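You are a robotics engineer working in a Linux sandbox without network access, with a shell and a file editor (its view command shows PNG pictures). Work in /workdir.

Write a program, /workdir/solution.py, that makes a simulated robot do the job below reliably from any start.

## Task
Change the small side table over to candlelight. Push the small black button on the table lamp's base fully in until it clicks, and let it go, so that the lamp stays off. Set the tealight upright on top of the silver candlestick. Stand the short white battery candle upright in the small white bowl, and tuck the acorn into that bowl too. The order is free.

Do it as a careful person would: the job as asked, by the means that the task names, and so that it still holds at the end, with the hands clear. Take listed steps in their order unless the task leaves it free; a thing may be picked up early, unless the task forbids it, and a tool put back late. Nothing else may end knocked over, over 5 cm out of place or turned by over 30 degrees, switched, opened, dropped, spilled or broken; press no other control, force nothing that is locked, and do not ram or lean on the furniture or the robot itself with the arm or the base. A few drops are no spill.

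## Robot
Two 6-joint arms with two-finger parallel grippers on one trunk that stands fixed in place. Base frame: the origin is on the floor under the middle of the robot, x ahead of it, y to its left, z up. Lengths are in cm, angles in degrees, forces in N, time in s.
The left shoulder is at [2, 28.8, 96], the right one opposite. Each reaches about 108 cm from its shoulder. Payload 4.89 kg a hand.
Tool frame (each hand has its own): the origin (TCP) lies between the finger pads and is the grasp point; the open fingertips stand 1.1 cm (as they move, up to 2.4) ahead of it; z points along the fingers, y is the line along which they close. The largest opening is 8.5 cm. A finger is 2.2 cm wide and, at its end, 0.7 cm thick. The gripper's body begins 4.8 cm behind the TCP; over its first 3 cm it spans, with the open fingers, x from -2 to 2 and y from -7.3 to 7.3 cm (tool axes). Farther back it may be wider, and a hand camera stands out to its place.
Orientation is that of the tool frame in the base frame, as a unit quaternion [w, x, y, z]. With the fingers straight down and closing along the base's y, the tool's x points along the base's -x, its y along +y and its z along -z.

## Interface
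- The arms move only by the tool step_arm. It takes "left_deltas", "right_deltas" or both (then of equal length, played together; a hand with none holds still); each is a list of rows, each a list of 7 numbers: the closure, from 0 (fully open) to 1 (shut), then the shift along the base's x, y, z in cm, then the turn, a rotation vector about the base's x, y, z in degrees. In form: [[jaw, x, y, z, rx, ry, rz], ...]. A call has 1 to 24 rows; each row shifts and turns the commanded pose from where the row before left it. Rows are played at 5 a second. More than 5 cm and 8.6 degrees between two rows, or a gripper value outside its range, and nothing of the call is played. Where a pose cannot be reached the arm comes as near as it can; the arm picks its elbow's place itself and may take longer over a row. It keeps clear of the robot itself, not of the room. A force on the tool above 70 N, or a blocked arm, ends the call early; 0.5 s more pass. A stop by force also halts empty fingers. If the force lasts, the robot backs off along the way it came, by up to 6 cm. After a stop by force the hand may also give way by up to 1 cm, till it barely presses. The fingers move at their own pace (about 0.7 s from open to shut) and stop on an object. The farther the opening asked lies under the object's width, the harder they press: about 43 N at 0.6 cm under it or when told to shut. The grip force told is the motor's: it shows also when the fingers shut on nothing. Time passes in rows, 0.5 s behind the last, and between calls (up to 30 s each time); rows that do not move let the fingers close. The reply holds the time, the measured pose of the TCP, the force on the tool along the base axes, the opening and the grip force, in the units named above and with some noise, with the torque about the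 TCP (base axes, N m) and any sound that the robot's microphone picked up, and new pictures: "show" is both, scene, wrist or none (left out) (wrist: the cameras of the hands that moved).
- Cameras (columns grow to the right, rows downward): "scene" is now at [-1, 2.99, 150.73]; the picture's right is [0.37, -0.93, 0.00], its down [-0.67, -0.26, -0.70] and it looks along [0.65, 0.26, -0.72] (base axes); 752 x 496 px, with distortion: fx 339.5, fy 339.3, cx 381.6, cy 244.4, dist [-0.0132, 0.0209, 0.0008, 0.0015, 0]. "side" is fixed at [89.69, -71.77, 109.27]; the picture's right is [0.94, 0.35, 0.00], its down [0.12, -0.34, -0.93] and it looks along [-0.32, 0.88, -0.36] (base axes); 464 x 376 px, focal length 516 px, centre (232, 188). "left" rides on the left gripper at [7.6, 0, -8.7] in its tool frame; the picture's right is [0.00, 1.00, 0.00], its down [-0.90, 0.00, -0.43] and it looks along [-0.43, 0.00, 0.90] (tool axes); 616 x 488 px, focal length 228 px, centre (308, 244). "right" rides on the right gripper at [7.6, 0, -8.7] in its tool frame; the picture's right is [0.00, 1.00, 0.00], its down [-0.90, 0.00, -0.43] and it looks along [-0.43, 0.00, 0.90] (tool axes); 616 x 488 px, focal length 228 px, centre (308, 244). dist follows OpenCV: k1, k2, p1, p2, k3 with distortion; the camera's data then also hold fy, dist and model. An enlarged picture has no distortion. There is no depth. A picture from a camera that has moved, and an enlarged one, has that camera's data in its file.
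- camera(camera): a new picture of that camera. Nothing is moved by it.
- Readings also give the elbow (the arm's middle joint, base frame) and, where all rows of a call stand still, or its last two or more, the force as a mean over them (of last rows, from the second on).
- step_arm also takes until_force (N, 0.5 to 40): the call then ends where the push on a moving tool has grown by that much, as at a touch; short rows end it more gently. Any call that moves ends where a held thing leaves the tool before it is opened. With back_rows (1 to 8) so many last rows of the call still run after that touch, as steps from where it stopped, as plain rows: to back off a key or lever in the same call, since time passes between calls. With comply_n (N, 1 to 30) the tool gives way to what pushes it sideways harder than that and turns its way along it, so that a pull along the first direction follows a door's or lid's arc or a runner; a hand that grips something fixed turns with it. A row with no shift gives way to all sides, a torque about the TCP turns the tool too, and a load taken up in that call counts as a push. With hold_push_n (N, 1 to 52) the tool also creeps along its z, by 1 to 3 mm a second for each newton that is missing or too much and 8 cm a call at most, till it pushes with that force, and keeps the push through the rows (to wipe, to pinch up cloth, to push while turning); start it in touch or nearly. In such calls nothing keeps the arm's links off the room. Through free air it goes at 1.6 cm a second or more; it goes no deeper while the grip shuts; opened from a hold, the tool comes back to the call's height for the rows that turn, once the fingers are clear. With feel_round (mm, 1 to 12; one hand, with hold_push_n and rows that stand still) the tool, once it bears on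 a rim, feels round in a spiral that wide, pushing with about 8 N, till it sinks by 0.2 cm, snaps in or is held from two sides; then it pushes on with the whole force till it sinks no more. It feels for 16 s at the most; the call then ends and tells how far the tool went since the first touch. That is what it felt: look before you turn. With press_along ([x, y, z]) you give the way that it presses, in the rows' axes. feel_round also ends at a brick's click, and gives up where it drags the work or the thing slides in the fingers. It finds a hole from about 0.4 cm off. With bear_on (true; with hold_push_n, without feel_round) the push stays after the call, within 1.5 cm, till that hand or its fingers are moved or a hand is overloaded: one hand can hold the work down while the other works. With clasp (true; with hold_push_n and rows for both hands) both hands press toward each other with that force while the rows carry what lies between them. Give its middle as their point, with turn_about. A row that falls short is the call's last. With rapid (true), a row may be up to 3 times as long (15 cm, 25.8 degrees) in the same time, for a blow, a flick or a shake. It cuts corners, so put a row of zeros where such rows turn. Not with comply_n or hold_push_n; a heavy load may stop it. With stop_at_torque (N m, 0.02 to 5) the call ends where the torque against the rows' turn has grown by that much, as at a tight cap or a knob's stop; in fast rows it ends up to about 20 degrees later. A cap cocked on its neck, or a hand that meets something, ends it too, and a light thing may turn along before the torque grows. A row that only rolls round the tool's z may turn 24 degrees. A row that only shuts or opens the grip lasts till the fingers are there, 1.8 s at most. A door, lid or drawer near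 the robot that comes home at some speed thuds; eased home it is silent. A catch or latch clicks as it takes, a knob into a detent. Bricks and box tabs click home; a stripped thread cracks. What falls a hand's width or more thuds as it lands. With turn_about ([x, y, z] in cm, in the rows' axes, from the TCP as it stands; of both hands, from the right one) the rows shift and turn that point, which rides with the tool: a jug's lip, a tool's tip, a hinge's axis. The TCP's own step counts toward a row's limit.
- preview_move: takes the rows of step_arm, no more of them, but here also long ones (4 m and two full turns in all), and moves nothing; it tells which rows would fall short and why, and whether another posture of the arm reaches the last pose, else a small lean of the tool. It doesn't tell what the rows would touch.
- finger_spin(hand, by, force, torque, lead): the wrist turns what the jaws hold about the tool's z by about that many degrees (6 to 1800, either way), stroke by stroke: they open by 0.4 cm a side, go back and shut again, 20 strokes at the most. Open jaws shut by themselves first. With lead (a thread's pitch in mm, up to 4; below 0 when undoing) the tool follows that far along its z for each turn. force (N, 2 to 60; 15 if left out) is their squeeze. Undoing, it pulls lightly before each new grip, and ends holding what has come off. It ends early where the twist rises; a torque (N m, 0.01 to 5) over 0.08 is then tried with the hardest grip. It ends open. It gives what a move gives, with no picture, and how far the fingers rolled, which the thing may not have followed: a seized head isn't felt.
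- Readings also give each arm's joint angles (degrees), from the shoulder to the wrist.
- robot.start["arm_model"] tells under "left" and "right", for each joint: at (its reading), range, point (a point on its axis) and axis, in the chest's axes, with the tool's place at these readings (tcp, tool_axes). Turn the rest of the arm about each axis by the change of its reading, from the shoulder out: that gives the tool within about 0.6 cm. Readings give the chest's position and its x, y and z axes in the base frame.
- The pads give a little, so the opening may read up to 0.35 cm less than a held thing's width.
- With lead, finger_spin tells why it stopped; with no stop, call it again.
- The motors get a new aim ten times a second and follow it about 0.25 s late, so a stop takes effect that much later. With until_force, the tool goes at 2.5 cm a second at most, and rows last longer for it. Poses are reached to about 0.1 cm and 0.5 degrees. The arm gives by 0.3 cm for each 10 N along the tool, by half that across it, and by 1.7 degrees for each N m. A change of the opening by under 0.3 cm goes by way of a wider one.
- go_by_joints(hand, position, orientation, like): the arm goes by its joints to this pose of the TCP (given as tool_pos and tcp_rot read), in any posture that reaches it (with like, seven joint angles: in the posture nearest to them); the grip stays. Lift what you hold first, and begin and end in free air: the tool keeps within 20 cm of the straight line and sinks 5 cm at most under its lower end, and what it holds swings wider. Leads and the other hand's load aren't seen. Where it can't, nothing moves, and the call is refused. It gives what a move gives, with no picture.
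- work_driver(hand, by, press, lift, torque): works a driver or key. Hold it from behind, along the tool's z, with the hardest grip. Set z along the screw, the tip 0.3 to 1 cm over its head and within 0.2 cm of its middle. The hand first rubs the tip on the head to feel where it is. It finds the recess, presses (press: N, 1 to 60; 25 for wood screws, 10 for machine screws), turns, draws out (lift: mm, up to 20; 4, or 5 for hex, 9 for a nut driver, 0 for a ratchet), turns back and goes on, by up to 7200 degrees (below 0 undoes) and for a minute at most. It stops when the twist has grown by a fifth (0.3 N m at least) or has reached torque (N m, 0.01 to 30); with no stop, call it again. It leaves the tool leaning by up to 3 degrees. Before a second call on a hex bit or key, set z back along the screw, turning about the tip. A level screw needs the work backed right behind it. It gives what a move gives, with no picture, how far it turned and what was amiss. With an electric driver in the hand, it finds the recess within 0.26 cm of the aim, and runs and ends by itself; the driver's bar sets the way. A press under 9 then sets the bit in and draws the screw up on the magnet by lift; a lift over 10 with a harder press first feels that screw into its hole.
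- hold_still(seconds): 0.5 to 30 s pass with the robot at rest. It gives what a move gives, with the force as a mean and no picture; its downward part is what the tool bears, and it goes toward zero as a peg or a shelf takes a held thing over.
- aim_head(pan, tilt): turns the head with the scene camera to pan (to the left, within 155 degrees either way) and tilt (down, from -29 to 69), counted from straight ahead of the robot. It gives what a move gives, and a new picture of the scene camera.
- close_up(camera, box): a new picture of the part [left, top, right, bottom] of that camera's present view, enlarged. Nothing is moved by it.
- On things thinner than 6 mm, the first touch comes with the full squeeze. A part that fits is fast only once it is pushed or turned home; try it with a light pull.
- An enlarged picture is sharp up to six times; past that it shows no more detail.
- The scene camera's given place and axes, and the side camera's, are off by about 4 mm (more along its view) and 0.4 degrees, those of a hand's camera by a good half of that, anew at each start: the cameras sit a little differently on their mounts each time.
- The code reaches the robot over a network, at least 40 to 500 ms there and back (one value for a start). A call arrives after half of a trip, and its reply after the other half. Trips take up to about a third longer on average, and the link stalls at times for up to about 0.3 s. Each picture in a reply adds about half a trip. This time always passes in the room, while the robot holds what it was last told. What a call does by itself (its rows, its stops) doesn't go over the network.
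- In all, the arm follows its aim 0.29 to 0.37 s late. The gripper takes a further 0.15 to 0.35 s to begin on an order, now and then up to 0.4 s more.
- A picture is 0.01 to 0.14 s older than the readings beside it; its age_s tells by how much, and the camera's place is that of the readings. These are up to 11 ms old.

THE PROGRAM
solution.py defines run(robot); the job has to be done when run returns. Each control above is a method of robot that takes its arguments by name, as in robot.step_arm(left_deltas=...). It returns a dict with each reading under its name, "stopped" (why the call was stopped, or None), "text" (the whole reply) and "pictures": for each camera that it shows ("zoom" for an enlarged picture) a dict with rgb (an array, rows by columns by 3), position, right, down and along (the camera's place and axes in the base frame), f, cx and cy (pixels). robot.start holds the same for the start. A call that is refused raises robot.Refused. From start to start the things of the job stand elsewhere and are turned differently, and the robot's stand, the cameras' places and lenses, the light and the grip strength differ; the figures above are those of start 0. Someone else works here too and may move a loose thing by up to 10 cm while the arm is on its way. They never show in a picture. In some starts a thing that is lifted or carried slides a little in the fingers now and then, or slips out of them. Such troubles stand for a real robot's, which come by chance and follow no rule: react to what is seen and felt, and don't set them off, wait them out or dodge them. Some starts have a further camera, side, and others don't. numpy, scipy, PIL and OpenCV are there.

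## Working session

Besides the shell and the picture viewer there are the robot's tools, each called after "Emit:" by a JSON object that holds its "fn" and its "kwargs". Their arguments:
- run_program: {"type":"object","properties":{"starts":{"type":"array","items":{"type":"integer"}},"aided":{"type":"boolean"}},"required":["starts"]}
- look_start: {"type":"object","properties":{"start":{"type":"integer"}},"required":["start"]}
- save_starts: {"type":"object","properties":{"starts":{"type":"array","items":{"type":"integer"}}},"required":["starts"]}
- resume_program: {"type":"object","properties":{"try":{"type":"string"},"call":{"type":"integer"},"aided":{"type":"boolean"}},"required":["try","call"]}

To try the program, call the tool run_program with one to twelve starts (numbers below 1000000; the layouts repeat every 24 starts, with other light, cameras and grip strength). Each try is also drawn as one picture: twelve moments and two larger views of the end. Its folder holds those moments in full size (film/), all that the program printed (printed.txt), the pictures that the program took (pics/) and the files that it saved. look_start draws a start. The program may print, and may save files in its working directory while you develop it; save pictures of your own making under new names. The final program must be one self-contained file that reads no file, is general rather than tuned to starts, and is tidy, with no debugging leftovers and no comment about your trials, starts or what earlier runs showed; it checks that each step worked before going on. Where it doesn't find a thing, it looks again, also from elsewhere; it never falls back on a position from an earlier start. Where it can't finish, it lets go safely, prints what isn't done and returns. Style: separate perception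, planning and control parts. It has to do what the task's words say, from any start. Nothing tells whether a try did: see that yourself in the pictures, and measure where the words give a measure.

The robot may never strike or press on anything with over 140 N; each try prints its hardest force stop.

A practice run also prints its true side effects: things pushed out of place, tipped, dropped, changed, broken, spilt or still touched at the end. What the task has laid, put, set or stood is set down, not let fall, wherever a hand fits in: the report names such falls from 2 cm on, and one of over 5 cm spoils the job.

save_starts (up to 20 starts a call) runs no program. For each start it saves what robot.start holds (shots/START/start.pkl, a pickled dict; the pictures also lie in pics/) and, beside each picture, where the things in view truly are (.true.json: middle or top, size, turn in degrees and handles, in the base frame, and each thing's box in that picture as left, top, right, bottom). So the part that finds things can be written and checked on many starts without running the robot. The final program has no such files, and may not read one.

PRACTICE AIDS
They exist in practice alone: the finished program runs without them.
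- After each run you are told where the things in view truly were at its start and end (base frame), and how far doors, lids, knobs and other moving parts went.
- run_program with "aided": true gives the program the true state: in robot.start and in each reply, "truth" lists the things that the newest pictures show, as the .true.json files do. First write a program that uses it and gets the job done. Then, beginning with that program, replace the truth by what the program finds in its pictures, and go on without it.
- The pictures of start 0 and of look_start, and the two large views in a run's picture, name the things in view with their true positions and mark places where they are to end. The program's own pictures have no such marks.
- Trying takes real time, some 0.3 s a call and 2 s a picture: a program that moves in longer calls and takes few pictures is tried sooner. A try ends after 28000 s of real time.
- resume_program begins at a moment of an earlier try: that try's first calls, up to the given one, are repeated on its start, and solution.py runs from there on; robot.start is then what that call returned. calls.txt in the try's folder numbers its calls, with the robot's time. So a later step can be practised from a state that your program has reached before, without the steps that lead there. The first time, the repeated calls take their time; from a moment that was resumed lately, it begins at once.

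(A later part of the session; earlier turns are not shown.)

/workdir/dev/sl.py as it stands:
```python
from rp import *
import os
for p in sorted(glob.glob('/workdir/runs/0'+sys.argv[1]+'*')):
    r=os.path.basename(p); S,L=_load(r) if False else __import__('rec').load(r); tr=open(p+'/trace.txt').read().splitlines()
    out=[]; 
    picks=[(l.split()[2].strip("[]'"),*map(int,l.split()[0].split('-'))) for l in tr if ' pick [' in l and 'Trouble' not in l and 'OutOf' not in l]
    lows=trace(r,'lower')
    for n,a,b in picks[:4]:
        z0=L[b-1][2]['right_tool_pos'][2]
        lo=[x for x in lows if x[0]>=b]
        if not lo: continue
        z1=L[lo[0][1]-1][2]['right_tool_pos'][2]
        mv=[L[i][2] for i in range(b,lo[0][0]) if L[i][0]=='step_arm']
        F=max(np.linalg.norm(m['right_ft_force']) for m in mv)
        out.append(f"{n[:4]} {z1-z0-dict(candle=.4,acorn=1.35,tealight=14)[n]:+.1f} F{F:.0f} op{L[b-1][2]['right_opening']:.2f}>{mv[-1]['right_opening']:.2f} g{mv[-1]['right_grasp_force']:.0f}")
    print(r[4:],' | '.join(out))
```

Emit:
{"fn": "run_program", "kwargs": {"starts": [66,67,68,69,70,71,72,73,74,75,76,77]}}

```text
start 66: the program ran to its end; ended at 273 s after 90 calls; force stops 0; side effects: none; picture: runs/029_start66/film.png
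truly, at the start (base frame, cm): table lamp switch middle [76.9, 19.4, 64.3], slid to -0.0 (shut 0.0, open 0.3); tealight middle [75.4, -3.1, 61.8], turned 38.0 degrees; candlestick middle [64.0, 10.5, 68.0], turned 0.0 degrees; short battery candle middle [84.0, -5.0, 65.9], turned 0.0 degrees; acorn bowl top [65.0, -2.0, 61.4], turned 0.0 degrees; acorn middle [82.0, 3.0, 62.5], turned 0.0 degrees; small bowl middle [65.0, -2.0, 63.5], turned 0.0 degrees; table lamp middle [74.1, 24.0, 94.3], turned 0.0 degrees
truly, at the end (base frame, cm): table lamp switch middle [76.9, 19.4, 64.3], slid to -0.0 (shut 0.0, open 0.3); tealight middle [64.1, 10.4, 75.8], turned -41.0 degrees; candlestick middle [64.0, 10.5, 68.0], turned 0.0 degrees; short battery candle middle [64.4, -1.7, 66.3], turned 1.0 degrees; acorn bowl top [65.0, -2.0, 61.4], turned 0.0 degrees; acorn middle [67.5, -4.3, 63.9], turned 15.0 degrees; small bowl middle [65.0, -2.0, 63.5], turned 0.0 degrees; table lamp middle [74.1, 24.0, 94.3], turned 0.0 degrees
truly, parts that move: table lamp switch slides from 0 (shut) to 3 (open) mm: -0 at the start, -0 to 2.8 on the way, -0 at the end
The job is done.

start 67: the program ran to its end; ended at 234 s after 89 calls; force stops 0; side effects: none; picture: runs/029_start67/film.png
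truly, at the start (base frame, cm): table lamp switch middle [76.9, 19.4, 64.3], slid to -0.0 (shut 0.0, open 0.3); tealight middle [75.0, -6.4, 61.8], turned -30.0 degrees; candlestick middle [64.0, 10.5, 68.0], turned 0.0 degrees; short battery candle middle [84.0, -5.0, 65.9], turned 0.0 degrees; acorn bowl top [65.0, -2.0, 61.4], turned 0.0 degrees; acorn middle [82.0, 3.0, 62.5], turned 0.0 degrees; small bowl middle [65.0, -2.0, 63.5], turned 0.0 degrees; table lamp middle [74.1, 24.0, 94.3], turned 0.0 degrees
truly, at the end (base frame, cm): table lamp switch middle [76.9, 19.4, 64.3], slid to -0.0 (shut 0.0, open 0.3); tealight middle [63.9, 10.3, 75.8], turned -81.0 degrees; candlestick middle [64.0, 10.5, 68.0], turned 0.0 degrees; short battery candle middle [64.5, -1.6, 66.3], turned -11.0 degrees; acorn bowl top [65.0, -2.1, 61.4], turned -1.0 degrees; acorn middle [67.0, -4.8, 63.8], turned 5.0 degrees; small bowl middle [65.0, -2.1, 63.5], turned -1.0 degrees; table lamp middle [74.1, 24.0, 94.3], turned 0.0 degrees
truly, parts that move: table lamp switch slides from 0 (shut) to 3 (open) mm: -0 at the start, -0 to 2.8 on the way, -0 at the end
The job is done.

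start 68: the program ran to its end; ended at 225 s after 87 calls; force stops 0; side effects: none; picture: runs/029_start68/film.png
truly, at the start (base frame, cm): table lamp switch middle [76.9, 19.4, 64.3], slid to -0.0 (shut 0.0, open 0.3); tealight middle [77.1, -4.4, 61.8], turned -86.0 degrees; candlestick middle [64.0, 10.5, 68.0], turned 0.0 degrees; short battery candle middle [84.0, -5.0, 65.9], turned 0.0 degrees; acorn bowl top [65.0, -2.0, 61.4], turned 0.0 degrees; acorn middle [82.0, 3.0, 62.5], turned 0.0 degrees; small bowl middle [65.0, -2.0, 63.5], turned 0.0 degrees; table lamp middle [74.1, 24.0, 94.3], turned 0.0 degrees
truly, at the end (base frame, cm): table lamp switch middle [76.9, 19.4, 64.3], slid to -0.0 (shut 0.0, open 0.3); tealight middle [64.1, 10.4, 75.8], turned -126.0 degrees; candlestick middle [64.0, 10.5, 68.0], turned 0.0 degrees; short battery candle middle [64.6, -1.7, 66.3], turned 2.0 degrees; acorn bowl top [65.1, -2.0, 61.4], turned 2.0 degrees; acorn middle [67.6, -4.4, 63.9], turned 23.0 degrees; small bowl middle [65.1, -2.0, 63.5], turned 2.0 degrees; table lamp middle [74.1, 24.0, 94.3], turned 0.0 degrees
truly, parts that move: table lamp switch slides from 0 (shut) to 3 (open) mm: -0 at the start, -0 to 2.8 on the way, -0 at the end
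The job is done.

start 69: the program ran to its end; ended at 247 s after 83 calls; force stops 0; side effects: none; picture: runs/029_start69/film.png
truly, at the start (base frame, cm): table lamp switch middle [76.9, 19.4, 64.3], slid to -0.0 (shut 0.0, open 0.3); tealight middle [75.7, -2.4, 61.8], turned 86.0 degrees; candlestick middle [64.0, 10.5, 68.0], turned 0.0 degrees; short battery candle middle [82.7, -6.4, 65.9], turned -98.0 degrees; acorn bowl top [65.0, -2.0, 61.4], turned 0.0 degrees; acorn middle [82.0, 3.0, 62.5], turned 0.0 degrees; small bowl middle [65.0, -2.0, 63.5], turned 0.0 degrees; table lamp middle [74.1, 24.0, 94.3], turned 0.0 degrees
truly, at the end (base frame, cm): table lamp switch middle [76.9, 19.4, 64.3], slid to -0.0 (shut 0.0, open 0.3); tealight middle [64.0, 10.5, 75.8], turned 20.0 degrees; candlestick middle [64.0, 10.5, 68.0], turned 0.0 degrees; short battery candle middle [64.4, -1.5, 66.3], turned -112.0 degrees; acorn middle [67.0, -4.6, 63.7], turned 1.0 degrees; small bowl middle [65.0, -2.0, 63.5], turned 0.0 degrees; table lamp middle [74.1, 24.0, 94.3], turned 0.0 degrees
truly, parts that move: table lamp switch slides from 0 (shut) to 3 (open) mm: -0 at the start, -0 to 2.8 on the way, -0 at the end
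The job is done.

start 70: the program ran to its end; ended at 232 s after 89 calls; force stops 0; side effects: none; picture: runs/029_start70/film.png
truly, at the start (base frame, cm): table lamp switch middle [76.9, 19.4, 64.3], slid to -0.0 (shut 0.0, open 0.3); tealight middle [76.0, -1.0, 61.8], turned 44.0 degrees; candlestick middle [64.0, 10.5, 68.0], turned 0.0 degrees; short battery candle middle [84.0, -5.0, 65.9], turned 0.0 degrees; acorn bowl top [65.0, -2.0, 61.4], turned 0.0 degrees; acorn middle [82.0, 3.0, 62.5], turned 0.0 degrees; small bowl middle [65.0, -2.0, 63.5], turned 0.0 degrees; table lamp middle [74.1, 24.0, 94.3], turned 0.0 degrees
truly, at the end (base frame, cm): table lamp switch middle [76.9, 19.4, 64.3], slid to -0.0 (shut 0.0, open 0.3); tealight middle [64.1, 10.4, 75.8], turned -26.0 degrees; candlestick middle [64.0, 10.5, 68.0], turned 0.0 degrees; short battery candle middle [64.6, -1.7, 66.3], turned 0.0 degrees; acorn bowl top [65.0, -2.0, 61.4], turned 0.0 degrees; acorn middle [67.2, -4.7, 63.9], turned 0.0 degrees; small bowl middle [65.0, -2.0, 63.5], turned 0.0 degrees; table lamp middle [74.1, 24.0, 94.3], turned 0.0 degrees
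truly, parts that move: table lamp switch slides from 0 (shut) to 3 (open) mm: -0 at the start, -0 to 2.8 on the way, -0 at the end
The job is done.

start 71: the program ran to its end; ended at 234 s after 85 calls; force stops 0; side effects: none; picture: runs/029_start71/film.png
truly, at the start (base frame, cm): table lamp switch middle [71.9, 19.4, 64.3], slid to -0.0 (shut 0.0, open 0.3); tealight middle [71.3, -1.7, 61.8], turned 129.0 degrees; candlestick middle [59.0, 10.5, 68.0], turned 0.0 degrees; short battery candle middle [79.0, -5.8, 65.9], turned 93.0 degrees; acorn bowl top [60.0, -2.0, 61.4], turned 0.0 degrees; acorn middle [77.0, 3.0, 62.5], turned 0.0 degrees; small bowl middle [60.0, -2.0, 63.5], turned 0.0 degrees; table lamp middle [69.1, 24.0, 94.3], turned 0.0 degrees
truly, at the end (base frame, cm): table lamp switch middle [71.9, 19.4, 64.3], slid to -0.0 (shut 0.0, open 0.3); tealight middle [59.0, 10.5, 75.8], turned 59.0 degrees; candlestick middle [59.0, 10.5, 68.0], turned 0.0 degrees; short battery candle middle [59.6, -1.6, 66.3], turned 93.0 degrees; acorn bowl top [60.0, -2.0, 61.4], turned 0.0 degrees; acorn middle [61.8, -5.0, 64.0], turned 2.0 degrees; small bowl middle [60.0, -2.0, 63.5], turned 0.0 degrees; table lamp middle [69.1, 24.0, 94.3], turned 0.0 degrees
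truly, parts that move: table lamp switch slides from 0 (shut) to 3 (open) mm: -0 at the start, -0 to 2.8 on the way, -0 at the end
The job is done.

start 72: the program ran to its end; ended at 223 s after 80 calls; force stops 0; side effects: none; picture: runs/029_start72/film.png
truly, at the start (base frame, cm): table lamp switch middle [76.9, 19.4, 64.3], slid to -0.0 (shut 0.0, open 0.3); tealight middle [76.8, -6.7, 61.8], turned 154.0 degrees; candlestick middle [64.0, 10.5, 68.0], turned 0.0 degrees; short battery candle middle [84.0, -5.0, 65.9], turned 0.0 degrees; acorn bowl top [65.0, -2.0, 61.4], turned 0.0 degrees; acorn middle [76.0, -0.8, 62.5], turned 89.0 degrees; small bowl middle [65.0, -2.0, 63.5], turned 0.0 degrees; table lamp middle [74.1, 24.0, 94.3], turned 0.0 degrees
truly, at the end (base frame, cm): table lamp switch middle [76.9, 19.4, 64.3], slid to -0.0 (shut 0.0, open 0.3); tealight middle [64.1, 10.5, 75.8], turned 125.0 degrees; candlestick middle [64.0, 10.5, 68.0], turned 0.0 degrees; short battery candle middle [64.7, -1.9, 66.3], turned -1.0 degrees; acorn bowl top [65.1, -2.1, 61.4], turned -1.0 degrees; acorn middle [68.4, -3.7, 64.1], turned 94.0 degrees; small bowl middle [65.1, -2.1, 63.5], turned -1.0 degrees; table lamp middle [74.1, 24.0, 94.3], turned 0.0 degrees
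truly, parts that move: table lamp switch slides from 0 (shut) to 3 (open) mm: -0 at the start, -0 to 2.8 on the way, -0 at the end
The job is done.

start 73: the program ran to its end; ended at 228 s after 81 calls; force stops 0; side effects: none; picture: runs/029_start73/film.png
truly, at the start (base frame, cm): table lamp switch middle [76.9, 19.4, 64.3], slid to -0.0 (shut 0.0, open 0.3); tealight middle [76.2, -2.9, 61.8], turned 105.0 degrees; candlestick middle [64.0, 10.5, 68.0], turned 0.0 degrees; short battery candle middle [84.0, -5.0, 65.9], turned 0.0 degrees; acorn bowl top [65.0, -2.0, 61.4], turned 0.0 degrees; acorn middle [82.0, 3.0, 62.5], turned 0.0 degrees; small bowl middle [65.0, -2.0, 63.5], turned 0.0 degrees; table lamp middle [74.1, 24.0, 94.3], turned 0.0 degrees
truly, at the end (base frame, cm): table lamp switch middle [76.9, 19.4, 64.3], slid to -0.0 (shut 0.0, open 0.3); tealight middle [64.1, 10.5, 75.8], turned 44.0 degrees; candlestick middle [64.0, 10.5, 68.0], turned 0.0 degrees; short battery candle middle [64.6, -1.7, 66.3], turned 0.0 degrees; acorn middle [67.6, -4.3, 64.0], turned 14.0 degrees; small bowl middle [65.0, -2.0, 63.5], turned 0.0 degrees; table lamp middle [74.1, 24.0, 94.3], turned 0.0 degrees
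truly, parts that move: table lamp switch slides from 0 (shut) to 3 (open) mm: -0 at the start, -0 to 2.8 on the way, -0 at the end
The job is done.

start 74: the program ran to its end; ended at 251 s after 82 calls; force stops 0; side effects: none; picture: runs/029_start74/film.png
truly, at the start (base frame, cm): table lamp switch middle [76.9, 19.4, 64.3], slid to -0.0 (shut 0.0, open 0.3); tealight middle [76.5, -1.7, 61.8], turned 65.0 degrees; candlestick middle [64.0, 10.5, 68.0], turned 0.0 degrees; short battery candle middle [84.0, -5.0, 65.9], turned 0.0 degrees; acorn bowl top [65.0, -2.0, 61.4], turned 0.0 degrees; acorn middle [82.0, 3.0, 62.5], turned 0.0 degrees; small bowl middle [65.0, -2.0, 63.5], turned 0.0 degrees; table lamp middle [74.1, 24.0, 94.3], turned 0.0 degrees
truly, at the end (base frame, cm): table lamp switch middle [76.9, 19.4, 64.3], slid to -0.0 (shut 0.0, open 0.3); tealight middle [64.1, 10.6, 75.8], turned 5.0 degrees; candlestick middle [64.0, 10.5, 68.0], turned 0.0 degrees; short battery candle middle [64.4, -1.7, 66.3], turned 1.0 degrees; acorn bowl top [65.0, -2.0, 61.4], turned 0.0 degrees; acorn middle [67.9, -3.7, 63.8], turned 19.0 degrees; small bowl middle [65.0, -2.0, 63.5], turned 0.0 degrees; table lamp middle [74.1, 24.0, 94.3], turned 0.0 degrees
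truly, parts that move: table lamp switch slides from 0 (shut) to 3 (open) mm: -0 at the start, -0 to 2.8 on the way, -0 at the end
The job is done.

start 75: the program ran to its end; ended at 239 s after 80 calls; force stops 0; side effects: none; picture: runs/029_start75/film.png
truly, at the start (base frame, cm): table lamp switch middle [76.9, 19.4, 64.3], slid to -0.0 (shut 0.0, open 0.3); tealight middle [76.1, -4.8, 61.8], turned 149.0 degrees; candlestick middle [64.0, 10.5, 68.0], turned 0.0 degrees; short battery candle middle [84.0, -5.9, 65.9], turned 159.0 degrees; acorn bowl top [65.0, -2.0, 61.4], turned 0.0 degrees; acorn middle [82.0, 3.0, 62.5], turned 0.0 degrees; small bowl middle [65.0, -2.0, 63.5], turned 0.0 degrees; table lamp middle [74.1, 24.0, 94.3], turned 0.0 degrees
truly, at the end (base frame, cm): table lamp switch middle [76.9, 19.4, 64.3], slid to -0.0 (shut 0.0, open 0.3); tealight middle [63.9, 10.4, 75.8], turned 98.0 degrees; candlestick middle [64.0, 10.5, 68.0], turned 0.0 degrees; short battery candle middle [64.5, -1.7, 66.3], turned 149.0 degrees; acorn bowl top [65.0, -2.0, 61.4], turned 0.0 degrees; acorn middle [67.5, -4.3, 64.0], turned 13.0 degrees; small bowl middle [65.0, -2.0, 63.5], turned 0.0 degrees; table lamp middle [74.1, 24.0, 94.3], turned 0.0 degrees
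truly, parts that move: table lamp switch slides from 0 (shut) to 3 (open) mm: -0 at the start, -0 to 2.8 on the way, -0 at the end
The job is done.

start 76: the program ran to its end; ended at 217 s after 85 calls; force stops 0; side effects: none; picture: runs/029_start76/film.png
truly, at the start (base frame, cm): table lamp switch middle [76.9, 19.4, 64.3], slid to -0.0 (shut 0.0, open 0.3); tealight middle [75.5, -1.6, 61.8], turned -142.0 degrees; candlestick middle [64.0, 10.5, 68.0], turned 0.0 degrees; short battery candle middle [84.0, -5.0, 65.9], turned 0.0 degrees; acorn bowl top [65.0, -2.0, 61.4], turned 0.0 degrees; acorn middle [82.0, 3.0, 62.5], turned 0.0 degrees; small bowl middle [65.0, -2.0, 63.5], turned 0.0 degrees; table lamp middle [74.1, 24.0, 94.3], turned 0.0 degrees
truly, at the end (base frame, cm): table lamp switch middle [76.9, 19.4, 64.3], slid to -0.0 (shut 0.0, open 0.3); tealight middle [64.1, 10.6, 75.8], turned 128.0 degrees; candlestick middle [64.0, 10.5, 68.0], turned 0.0 degrees; short battery candle middle [64.6, -1.8, 66.3], turned 2.0 degrees; acorn middle [68.3, -3.3, 63.7], turned 20.0 degrees; small bowl middle [65.2, -2.0, 63.5], turned 2.0 degrees; table lamp middle [74.1, 24.0, 94.3], turned 0.0 degrees
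truly, parts that move: table lamp switch slides from 0 (shut) to 3 (open) mm: -0 at the start, -0 to 2.8 on the way, -0 at the end
The job is done.

start 77: the program ran to its end; ended at 257 s after 83 calls; force stops 0; side effects: none; picture: runs/029_start77/film.png
truly, at the start (base frame, cm): table lamp switch middle [76.9, 19.4, 64.3], slid to -0.0 (shut 0.0, open 0.3); tealight middle [75.5, -6.0, 61.8], turned 0.0 degrees; candlestick middle [64.0, 10.5, 68.0], turned 0.0 degrees; short battery candle middle [84.0, -5.0, 65.9], turned 0.0 degrees; acorn bowl top [65.0, -2.0, 61.4], turned 0.0 degrees; acorn middle [74.6, -0.5, 62.5], turned 157.0 degrees; small bowl middle [65.0, -2.0, 63.5], turned 0.0 degrees; table lamp middle [74.1, 24.0, 94.3], turned 0.0 degrees
truly, at the end (base frame, cm): table lamp switch middle [76.9, 19.4, 64.3], slid to -0.0 (shut 0.0, open 0.3); tealight middle [64.1, 10.3, 75.8], turned -49.0 degrees; candlestick middle [64.0, 10.5, 68.0], turned 0.0 degrees; short battery candle middle [64.7, -1.7, 66.3], turned 10.0 degrees; acorn bowl top [65.2, -2.0, 61.4], turned 3.0 degrees; acorn middle [68.0, -4.0, 63.9], turned 151.0 degrees; small bowl middle [65.2, -2.0, 63.5], turned 3.0 degrees; table lamp middle [74.1, 24.0, 94.3], turned 0.0 degrees
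truly, parts that move: table lamp switch slides from 0 (shut) to 3 (open) mm: -0 at the start, -0 to 2.8 on the way, -0 at the end
The job is done.
```

```bash
cd /workdir; cp solution.py dev/v029.py; for r in runs/024_* runs/026_* runs/029_*; do case $r in *61) continue;; esac; echo -n "${r:9}: "; grep -E "pick_up|check \[.*(True|Trouble)|map_table  -> \['|lower \[\] -> False" $r/trace.txt | sed -E 's/ cpu.*//; s/^[0-9]+-[0-9]+ //; s/pick_up \[\] -> \(array\(\[ *([0-9.]+) *, *(-?[0-9.]+) *,.*/(\1,\2)/; s/check \[\[(.*)\]\] -> (True|Trouble).*/<\1:\2>/' | tr '\n' ' '; echo; done; cd dev; python3 sl.py 29;  grep -h shade_b ../runs/02[69]_*/trace.txt | awk '{printf "%d ",$5}'
```

```text
start44: (83.78,-4.95) (82.16,2.83) (76.98,-4.94) <'tealight':Trouble> (83.16,0.78) 
start45: (82.58,-6.36) (82.22,2.84) (75.97,-2.92) 
start46: (84.01,-4.88) <'candle':True> (85.12,-2.12) (82.2,2.92) (76.31,-1.46) 
start47: (78.99,-5.76) (77.3,2.93) (71.63,-2.2) 
start48: (83.85,-4.97) (76.02,-0.73) (76.61,-7.27) 
start49: (83.94,-5.02) (82.24,2.8) (76.42,-3.48) 
start50: (83.88,-4.96) (82.13,2.87) (76.75,-2.23) 
start51: (83.93,-5.82) (82.22,2.86) (76.23,-5.35) 
start52: (83.99,-4.92) (82.25,2.9) (76.01,-1.96) 
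start53: (83.79,-5.11) (74.79,-0.61) (75.5,-6.63) 
start54: (78.5,-4.03) (69.29,-0.84) (70.45,-6.63) 
start55: (84.05,-4.97) (82.27,2.85) (75.94,-4.67) 
start56: (79.05,-3.74) (77.35,2.81) (70.54,-6.67) <'tealight':Trouble> (75.27,-4.74) 
start57: (78.89,-4.93) (70.18,-1.) (70.58,-6.5) 
start58: (78.97,-4.96) (77.31,2.89) (72.31,-4.06) 
start59: (79.05,-5.07) (77.35,2.84) (71.82,-5.04) 
start60: (78.88,-4.94) (71.71,-0.28) (70.45,-6.56) 
start62: (83.93,-5.15) (82.33,2.7) (76.31,-2.62) 
start63: (83.92,-5.01) (82.16,2.8) (76.35,-5.03) <'tealight':Trouble> (81.63,0.75) 
start64: (83.88,-4.99) (82.18,2.81) (75.85,-4.22) 
start65: (83.99,-4.87) <'candle':True> (85.84,-1.84) (79.88,0.84) (75.52,-6.51) 
start66: pick_up [[]] -> (array([83.89, -5.04, 67.04, 70.  , 20.  ]), 8.5, True) pick_up [[]] -> (array([ 82.18,   2.77,  64.02, -50.  , -20.  ]), 4.5, True) pick_up [[]] -> (array([ 75.77,  -3.63,  63.88, 130.  ,  36.  ]), 5.8, True) map_table  -> ['tealight'] 
start67: pick_up [[]] -> (array([83.83, -5.07, 66.98, 70.  , 20.  ]), 8.5, True) pick_up [[]] -> (array([ 82.15,   2.72,  63.96, -50.  , -20.  ]), 4.5, True) pick_up [[]] -> (array([ 74.99,  -7.04,  63.82, 100.  ,  36.  ]), 5.8, True) 
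start68: pick_up [[]] -> (array([84.04, -4.96, 67.  , 70.  , 20.  ]), 8.5, True) pick_up [[]] -> (array([ 82.29,   2.83,  63.98, -50.  , -20.  ]), 4.5, True) pick_up [[]] -> (array([77.17, -5.  , 63.83, 90.  , 36.  ]), 5.8, True) 
start69: pick_up [[]] -> (array([82.66, -6.29, 67.05, 70.  , 20.  ]), 8.5, True) <'candle':True> pick_up [[]] -> (array([85.16, -4.57, 67.05, 70.  , 20.  ]), 8.5, True) pick_up [[]] -> (array([ 82.26,   2.94,  64.03, -50.  , -20.  ]), 4.5, True) pick_up [[]] -> (array([ 76.  ,  -2.85,  63.89, 120.  ,  36.  ]), 5.8, True) 
start70: pick_up [[]] -> (array([83.92, -5.07, 67.  , 70.  , 20.  ]), 8.5, True) pick_up [[]] -> (array([ 82.19,   2.74,  63.98, -50.  , -20.  ]), 4.5, True) pick_up [[]] -> (array([ 76.27,  -1.63,  63.84, 120.  ,  36.  ]), 5.8, True) 
start71: pick_up [[]] -> (array([78.99, -5.72, 67.  , 70.  , 20.  ]), 8.5, True) pick_up [[]] -> (array([ 77.2 ,   2.85,  63.99, -60.  , -20.  ]), 4.5, True) pick_up [[]] -> (array([ 71.62,  -2.18,  63.84, 120.  ,  36.  ]), 5.8, True) 
start72: pick_up [[]] -> (array([84.08, -5.01, 67.04, 70.  , 20.  ]), 8.5, True) pick_up [[]] -> (array([ 76.16,  -0.75,  63.94, -40.  ,  -9.  ]), 4.5, True) pick_up [[]] -> (array([76.78, -7.31, 63.88, 80.  , 36.  ]), 5.8, True) 
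start73: pick_up [[]] -> (array([83.98, -4.96, 67.02, 70.  , 20.  ]), 8.5, True) pick_up [[]] -> (array([ 82.33,   2.88,  64.  , -50.  , -20.  ]), 4.5, True) pick_up [[]] -> (array([ 76.45,  -3.45,  63.85, 110.  ,  36.  ]), 5.8, True) 
start74: pick_up [[]] -> (array([84.06, -5.09, 67.13, 70.  , 20.  ]), 8.5, True) <'candle':True> pick_up [[]] -> (array([84.79, -2.09, 67.13, 70.  , 20.  ]), 8.5, True) pick_up [[]] -> (array([ 82.3 ,   2.74,  64.12, -50.  , -20.  ]), 4.5, True) pick_up [[]] -> (array([ 76.78,  -2.35,  63.97, 110.  ,  36.  ]), 5.8, True) 
start75: pick_up [[]] -> (array([83.94, -5.8 , 67.03, 70.  , 20.  ]), 8.5, True) pick_up [[]] -> (array([ 82.2 ,   2.91,  64.01, -50.  , -20.  ]), 4.5, True) pick_up [[]] -> (array([ 76.17,  -5.34,  63.87, 100.  ,  36.  ]), 5.8, True) 
start76: pick_up [[]] -> (array([84.02, -4.97, 67.04, 70.  , 20.  ]), 8.5, True) pick_up [[]] -> (array([ 82.31,   2.85,  64.02, -50.  , -20.  ]), 4.5, True) pick_up [[]] -> (array([ 76.04,  -1.97,  63.87, 140.  ,  36.  ]), 5.8, True) 
start77: pick_up [[]] -> (array([83.91, -4.97, 67.07, 70.  , 20.  ]), 8.5, True) pick_up [[]] -> (array([ 74.91,  -0.54,  64.05, -30.  , -20.  ]), 4.5, True) pick_up [[]] -> (array([ 75.6 ,  -6.54,  63.9 , 100.  ,  36.  ]), 5.8, True) 
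start66 cand +0.1 F1 op5.99>5.99 g26 | acor +0.2 F1 op2.30>2.30 g27 | teal +0.0 F1 op3.81>3.81 g27
start67 cand +0.0 F2 op6.00>6.00 g22 | acor +0.1 F0 op2.38>2.38 g21 | teal +0.0 F1 op3.81>3.81 g22
start68 cand +0.0 F1 op6.01>6.01 g30 | acor +0.3 F1 op2.31>2.31 g31 | teal +0.0 F2 op3.79>3.79 g31
start69 cand +0.4 F1 op5.91>5.91 g40 | acor +0.3 F1 op2.33>2.33 g40 | teal +0.0 F1 op3.77>3.79 g41
start70 cand +0.0 F2 op6.02>6.02 g26 | acor +0.2 F1 op2.27>2.27 g26 | teal -0.0 F1 op3.81>3.81 g26
start71 cand +0.0 F2 op5.96>5.96 g42 | acor +0.3 F1 op2.31>2.31 g42 | teal -0.0 F1 op3.75>3.75 g42
start72 cand +0.0 F1 op6.02>6.02 g26 | acor +0.3 F1 op2.36>2.36 g25 | teal -0.0 F1 op3.79>3.79 g26
start73 cand +0.0 F2 op6.01>6.01 g28 | acor +0.2 F1 op2.37>2.37 g29 | teal +0.0 F1 op3.75>3.75 g29
start74 cand +0.0 F2 op6.00>6.00 g24 | acor +0.1 F1 op2.23>2.23 g25 | teal -0.0 F0 op3.75>3.75 g25
start75 cand +0.1 F1 op5.98>5.98 g27 | acor +0.3 F1 op2.32>2.32 g26 | teal +0.0 F1 op3.73>3.73 g27
start76 cand +0.0 F1 op5.99>5.99 g28 | acor +0.1 F1 op2.31>2.31 g28 | teal +0.0 F1 op3.77>3.77 g28
start77 cand +1.6 F1 op6.01>5.93 g42 | acor +0.3 F1 op2.32>2.32 g44 | teal +0.5 F0 op3.76>3.76 g44
254 102 255 105 255 98 255 96 255 100 225 76 251 89 254 93 250 93 246 95 244 91 254 96 250 87 253 97 250 93 235 86 251 94 253 96 254 97 246 95 248 91 255 91 240 90 255 103 
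```

```bash
cd /workdir/dev; cat build.sh; wc -l p*.py; cat p4_task.py
```

```text
#!/bin/bash
cd /workdir/dev; cat p0_head.py p1_see.py p2_plan.py p3_ctrl.py p4_task.py "$@" > ../solution.py; python3 -m py_compile ../solution.py && wc -l ../solution.py
  261 p0_head.py
  542 p1_see.py
  401 p2_plan.py
   81 p3_ctrl.py
  274 p4_task.py
   23 prof.py
 1582 total


# ---------------------------------------------------------------------------
# The job
# ---------------------------------------------------------------------------

class Job:
    """Carries out the steps with the right arm and checks each of them."""

    PARKED = np.array([30.0, 28.0, 92.0, 0.0, 0.0])
    # Views of the table: yaw from the lamp's direction, lean and the camera's distance.
    SURVEYS = (((0, 30, 32), (-40, 12, 27), (-80, 25, 32), (-160, -22, 27)),
               ((-150, -10, 34), (-100, 5, 36), (-50, 35, 36), (15, 15, 30)))
    GOALS = {"candle": "the candle does not stand in the bowl",
             "acorn": "the acorn is not in the bowl",
             "tealight": "the tealight does not stand on the candlestick"}

    def __init__(self, robot):
        self.robot = robot
        self.arm = Arm(robot, "right")
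        self.home = self.arm.pose
        self.world = World()
        self.eyes = Eyes(robot, self.arm, self.world)
        model = ArmModel(robot.start, "right", self.home)
        self.planner = Planner(model, self.world, self.arm, self.eyes.offset)
        self.load = None
        self.blocked = []
        self.lamp_off = False

    def travel(self, pose, margin=1.5):
        self.arm.go(self.planner.route(pose, self.arm.opening, margin=margin))

    # Looking

    def view_of(self, focus, yaw, lean, distance, radius):
        self.travel(self.planner.viewpoint(focus, yaw, lean, distance), 2.5)
        if self.arm.opening < 8.0:
            self.arm.set_opening(8.5)
        return self.eyes.hand_view(focus, radius)

    def view_into_bowl(self):
        """A view straight down into the gap between candle and bowl, where the acorn belongs."""
        bowl, acorn = self.world.things["bowl"], self.world.things["acorn"]
        yaw = azimuth(acorn.foot - bowl.foot)
        return self.view_of(acorn.middle, yaw, -12, 22, 11)

    def survey(self):
        """Looks at the table from several sides, and from others for what is not seen."""
        world, missing = self.world, self.eyes.NAMES
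        for bearings in self.SURVEYS:
            focus, views = world.centre + 3 * UP, []
            for turn, lean, distance in bearings:
                with suppress(Trouble):
                    yaw = world.toward_lamp(focus) + turn
                    views.append(self.view_of(focus, yaw, lean, distance, 0.6 * distance))
            if world.in_place("acorn"):
                with suppress(Trouble):
                    views.append(self.view_into_bowl())
            with suppress(Trouble):
                missing = self.eyes.map_table(views, missing)
                world.button = self.eyes.find_button(views) or world.button
            if not missing and world.button is not None:
                break
        if missing is self.eyes.NAMES:
            raise Trouble("the hand camera cannot get a look at the table")
        world.unseen = set(missing)
        for name in world.unseen & set(SUPPORTS):
            world.things.pop(name, None)

    # Moving a thing

    def pick(self, name):
        """Grips a thing; tells whether the grip will take it straight to its goal."""
        arm = self.arm
        for _ in range(5):
            foot = self.world.things[name].foot
            pose, opening, final = self.planner.pick_up(self.world.things[name], self.blocked)
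            self.travel(shifted(pose, APPROACH * UP))
            arm.set_opening(opening)
            if self.eyes.check(self.eyes.hand_view(), [name]):
                continue
            pose = shifted(pose, self.world.things[name].foot - foot)
            if arm.follow([pose], cm=1.0, until_force=5):
                self.blocked.append(pose)
            elif not self.eyes.check(self.eyes.hand_view(), [name]):
                break
            arm.go([shifted(arm.pose, (pose[2] + APPROACH - arm.position[2]) * UP)])
        else:
            raise Trouble(f"the hand did not get round the {name}")
        arm.settle(pose)
        arm.set_opening(0.0)
        load = self.world.things.pop(name).seen_from(arm.position, arm.axes)
        squared = arm.opening < GRIPS[name].width + 0.4
        axis = unit(load.axis * [1, 0, 1]) if squared else load.axis
        self.load = Thing(name, load.middle * [1, 0, 1] - axis * load.height / 2, axis)
        self.check_grip()
        return final

    def holds_load(self):
        return -0.7 < self.arm.opening - GRIPS[self.load.name].width < 1.0

    def check_grip(self):
        if not self.holds_load():
            raise Trouble(f"the {self.load.name} is not in the fingers")

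    def look_with_load(self, final):
        """Measures the load and its goal anew; tells whether something has moved."""
        name, view = self.load.name, self.eyes.hand_view()
        if name == "candle":
            self.load = self.eyes.measure_load(view, self.load)
        focus = [SUPPORTS[name]] if final else []
        if final and name == "acorn":
            focus.append("candle")
        return self.eyes.check(view, focus, self.load.carried_to(self.arm.position, self.arm.axes))

    def lower(self, above, goal):
        """Lowers the load until it bears on something; tells whether that is at its goal."""
        arm = self.arm
        arm.settle(np.r_[above[:2], arm.position[2], above[3:]])
        touched = arm.follow([above, shifted(goal, 1.5 * UP)], cm=1.0, until_force=4)
        if not touched:
            touched = arm.follow([shifted(goal, -0.8 * UP)], cm=0.2, until_force=2.5)
        self.check_grip()
        return bool(touched) and arm.position[2] < goal[2] + 1.8

    def put(self, final):
        """Carries the load to its goal or to a free place on the table, and sets it down."""
        arm, name, grip = self.arm, self.load.name, GRIPS[self.load.name]
        hover, aside = (grip.hover, grip.aside) if final else (2.0, 0.0)

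        def above(pose):
            return shifted(pose, hover * UP + aside * heading(pose[3]))

        goal, _ = self.planner.put_down(self.load, final)
        for _ in range(4):
            arm.go(self.planner.carry(above(goal), arm.opening, self.load), cm=1.2)
            self.check_grip()
            moved = self.look_with_load(final)
            before, (goal, _) = goal, self.planner.put_down(self.load, final, goal[3])
            if moved or np.linalg.norm(goal[:2] - before[:2]) > 1.5:
                continue
            if self.lower(above(goal), goal):
                break
            arm.go([above(goal)], cm=1.0)
        else:
            raise Trouble(f"the {name} did not come to rest")
        self.release((hover if final else APPROACH) * UP)

    def release(self, rise):
        arm, load = self.arm, self.load
        self.world.things[load.name] = load.carried_to(arm.position, arm.axes)
        self.load = None
        grip = GRIPS[load.name]
        arm.set_opening(grip.release + max(arm.opening - grip.width, 0.0))
        arm.go([shifted(arm.pose, rise)], cm=1.0)

    def check_placed(self, name):
        """Looks at a thing that has been let go on its support."""
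        support, thing = self.world.things[SUPPORTS[name]], self.world.things[name]
        if name == "acorn":
            self.eyes.check(self.view_into_bowl(), [support.name, name])
        else:
            height = support.height if name == "tealight" else BOWL_FLOOR
            self.world.things[name] = Thing(name, np.r_[thing.foot[:2], support.at(height)[2]])
            self.eyes.check(self.eyes.hand_view(), [support.name, name])

    def let_go(self):
        """Sets down what is held; what has left the fingers is taken to be below them."""
        arm, load = self.arm, self.load
        if load is not None and self.holds_load():
            with suppress(Trouble):
                self.put(final=False)
        if self.load is None:
            return
        if self.holds_load():
            lowest = load.carried_to(arm.position, arm.axes).shell()[:, 2].min()
            arm.follow([shifted(arm.pose, (self.world.level - lowest - 0.5) * UP)],
                       cm=0.4, until_force=3)
        self.release(np.zeros(3))
        place = self.world.things[load.name].middle
        self.world.things[load.name] = Thing(load.name, np.r_[place[:2], self.world.level])
        self.world.fallen.add(load.name)
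        arm.follow([shifted(arm.pose, max(self.world.level + 14 - arm.position[2], 0) * UP)])

    def bring_to_place(self, name):
        for _ in range(6):
            if not self.world.has(name, SUPPORTS[name]) or self.world.in_place(name):
                return
            if name == "acorn" and not self.world.in_place("candle"):
                return
            try:
                final = self.pick(name)
                self.put(final)
                if final:
                    self.check_placed(name)
            except (Trouble, self.robot.Refused) as trouble:
                print(f"Trouble with the {name}: {trouble}")
                if isinstance(trouble, OutOfReach):
                    return
                self.let_go()
                self.survey()

    # The lamp

    def press_button(self):
        """Pushes the button to its stop in one stroke and lets it go."""
        arm, world = self.arm, self.world
        pose = self.planner.button_pose()
        back = -7.0 * tool_axes(pose)[:, 2]
        self.travel(shifted(pose, 1.5 * UP + back))
        arm.set_opening(0.0)
        seen = self.eyes.find_button([self.eyes.hand_view(world.button.foot, 9.0)])
        if seen is None:
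            raise Trouble("the button is not to be seen")
        if np.linalg.norm(seen.foot - world.button.foot) > 0.4:
            pose, world.button = shifted(pose, seen.foot - world.button.foot), seen
        above = shifted(pose, 1.5 * UP)
        if not arm.follow([above], cm=1.0, until_force=5):
            arm.settle(above)
            arm.follow([shifted(pose, 0.7 * UP)], cm=0.4, until_force=5)
            arm.press_down(8)
        arm.go([shifted(arm.pose, 1.8 * UP), shifted(above, back)], cm=1.0)

    def switch_off(self):
        brightest = self.eyes.shade_brightness()
        for _ in range(4):
            try:
                if self.world.button is None:
                    raise Trouble("the button was not found")
                self.press_button()
            except (Trouble, self.robot.Refused) as trouble:
                print(f"Trouble with the lamp: {trouble}")
                self.survey()
            brightness = self.eyes.shade_brightness()
            brightest = max(brightest, brightness)
            self.lamp_off = brightness < 0.8 * brightest
            if self.lamp_off:
                return

    # The whole

    def work(self):
        """Moves the things while the lamp still lights the table, then switches it off."""
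        Arm(self.robot, "left").go([self.PARKED])
        self.eyes.find_table()
        self.survey()
        self.world.mark_table()
        for _ in range(2):
            for name in SUPPORTS:
                self.bring_to_place(name)
            self.survey()
            if all(self.world.in_place(name) for name in SUPPORTS):
                break
        self.switch_off()

    def withdraw(self):
        if self.world.things:
            self.let_go()
            self.travel(self.home, 2.5)

    def not_done(self):
        undone = [text for name, text in self.GOALS.items() if not self.world.in_place(name)]
        return undone + ([] if self.lamp_off else ["the lamp is not off"])


def run(robot):
    job = Job(robot)
    for stage in (job.work, job.withdraw):
        try:
            stage()
        except (Trouble, robot.Refused) as trouble:
            print(f"Stopped: {trouble}")
    undone = job.not_done()
    print("Not done: " + "; ".join(undone) if undone else "The job is done.")
```

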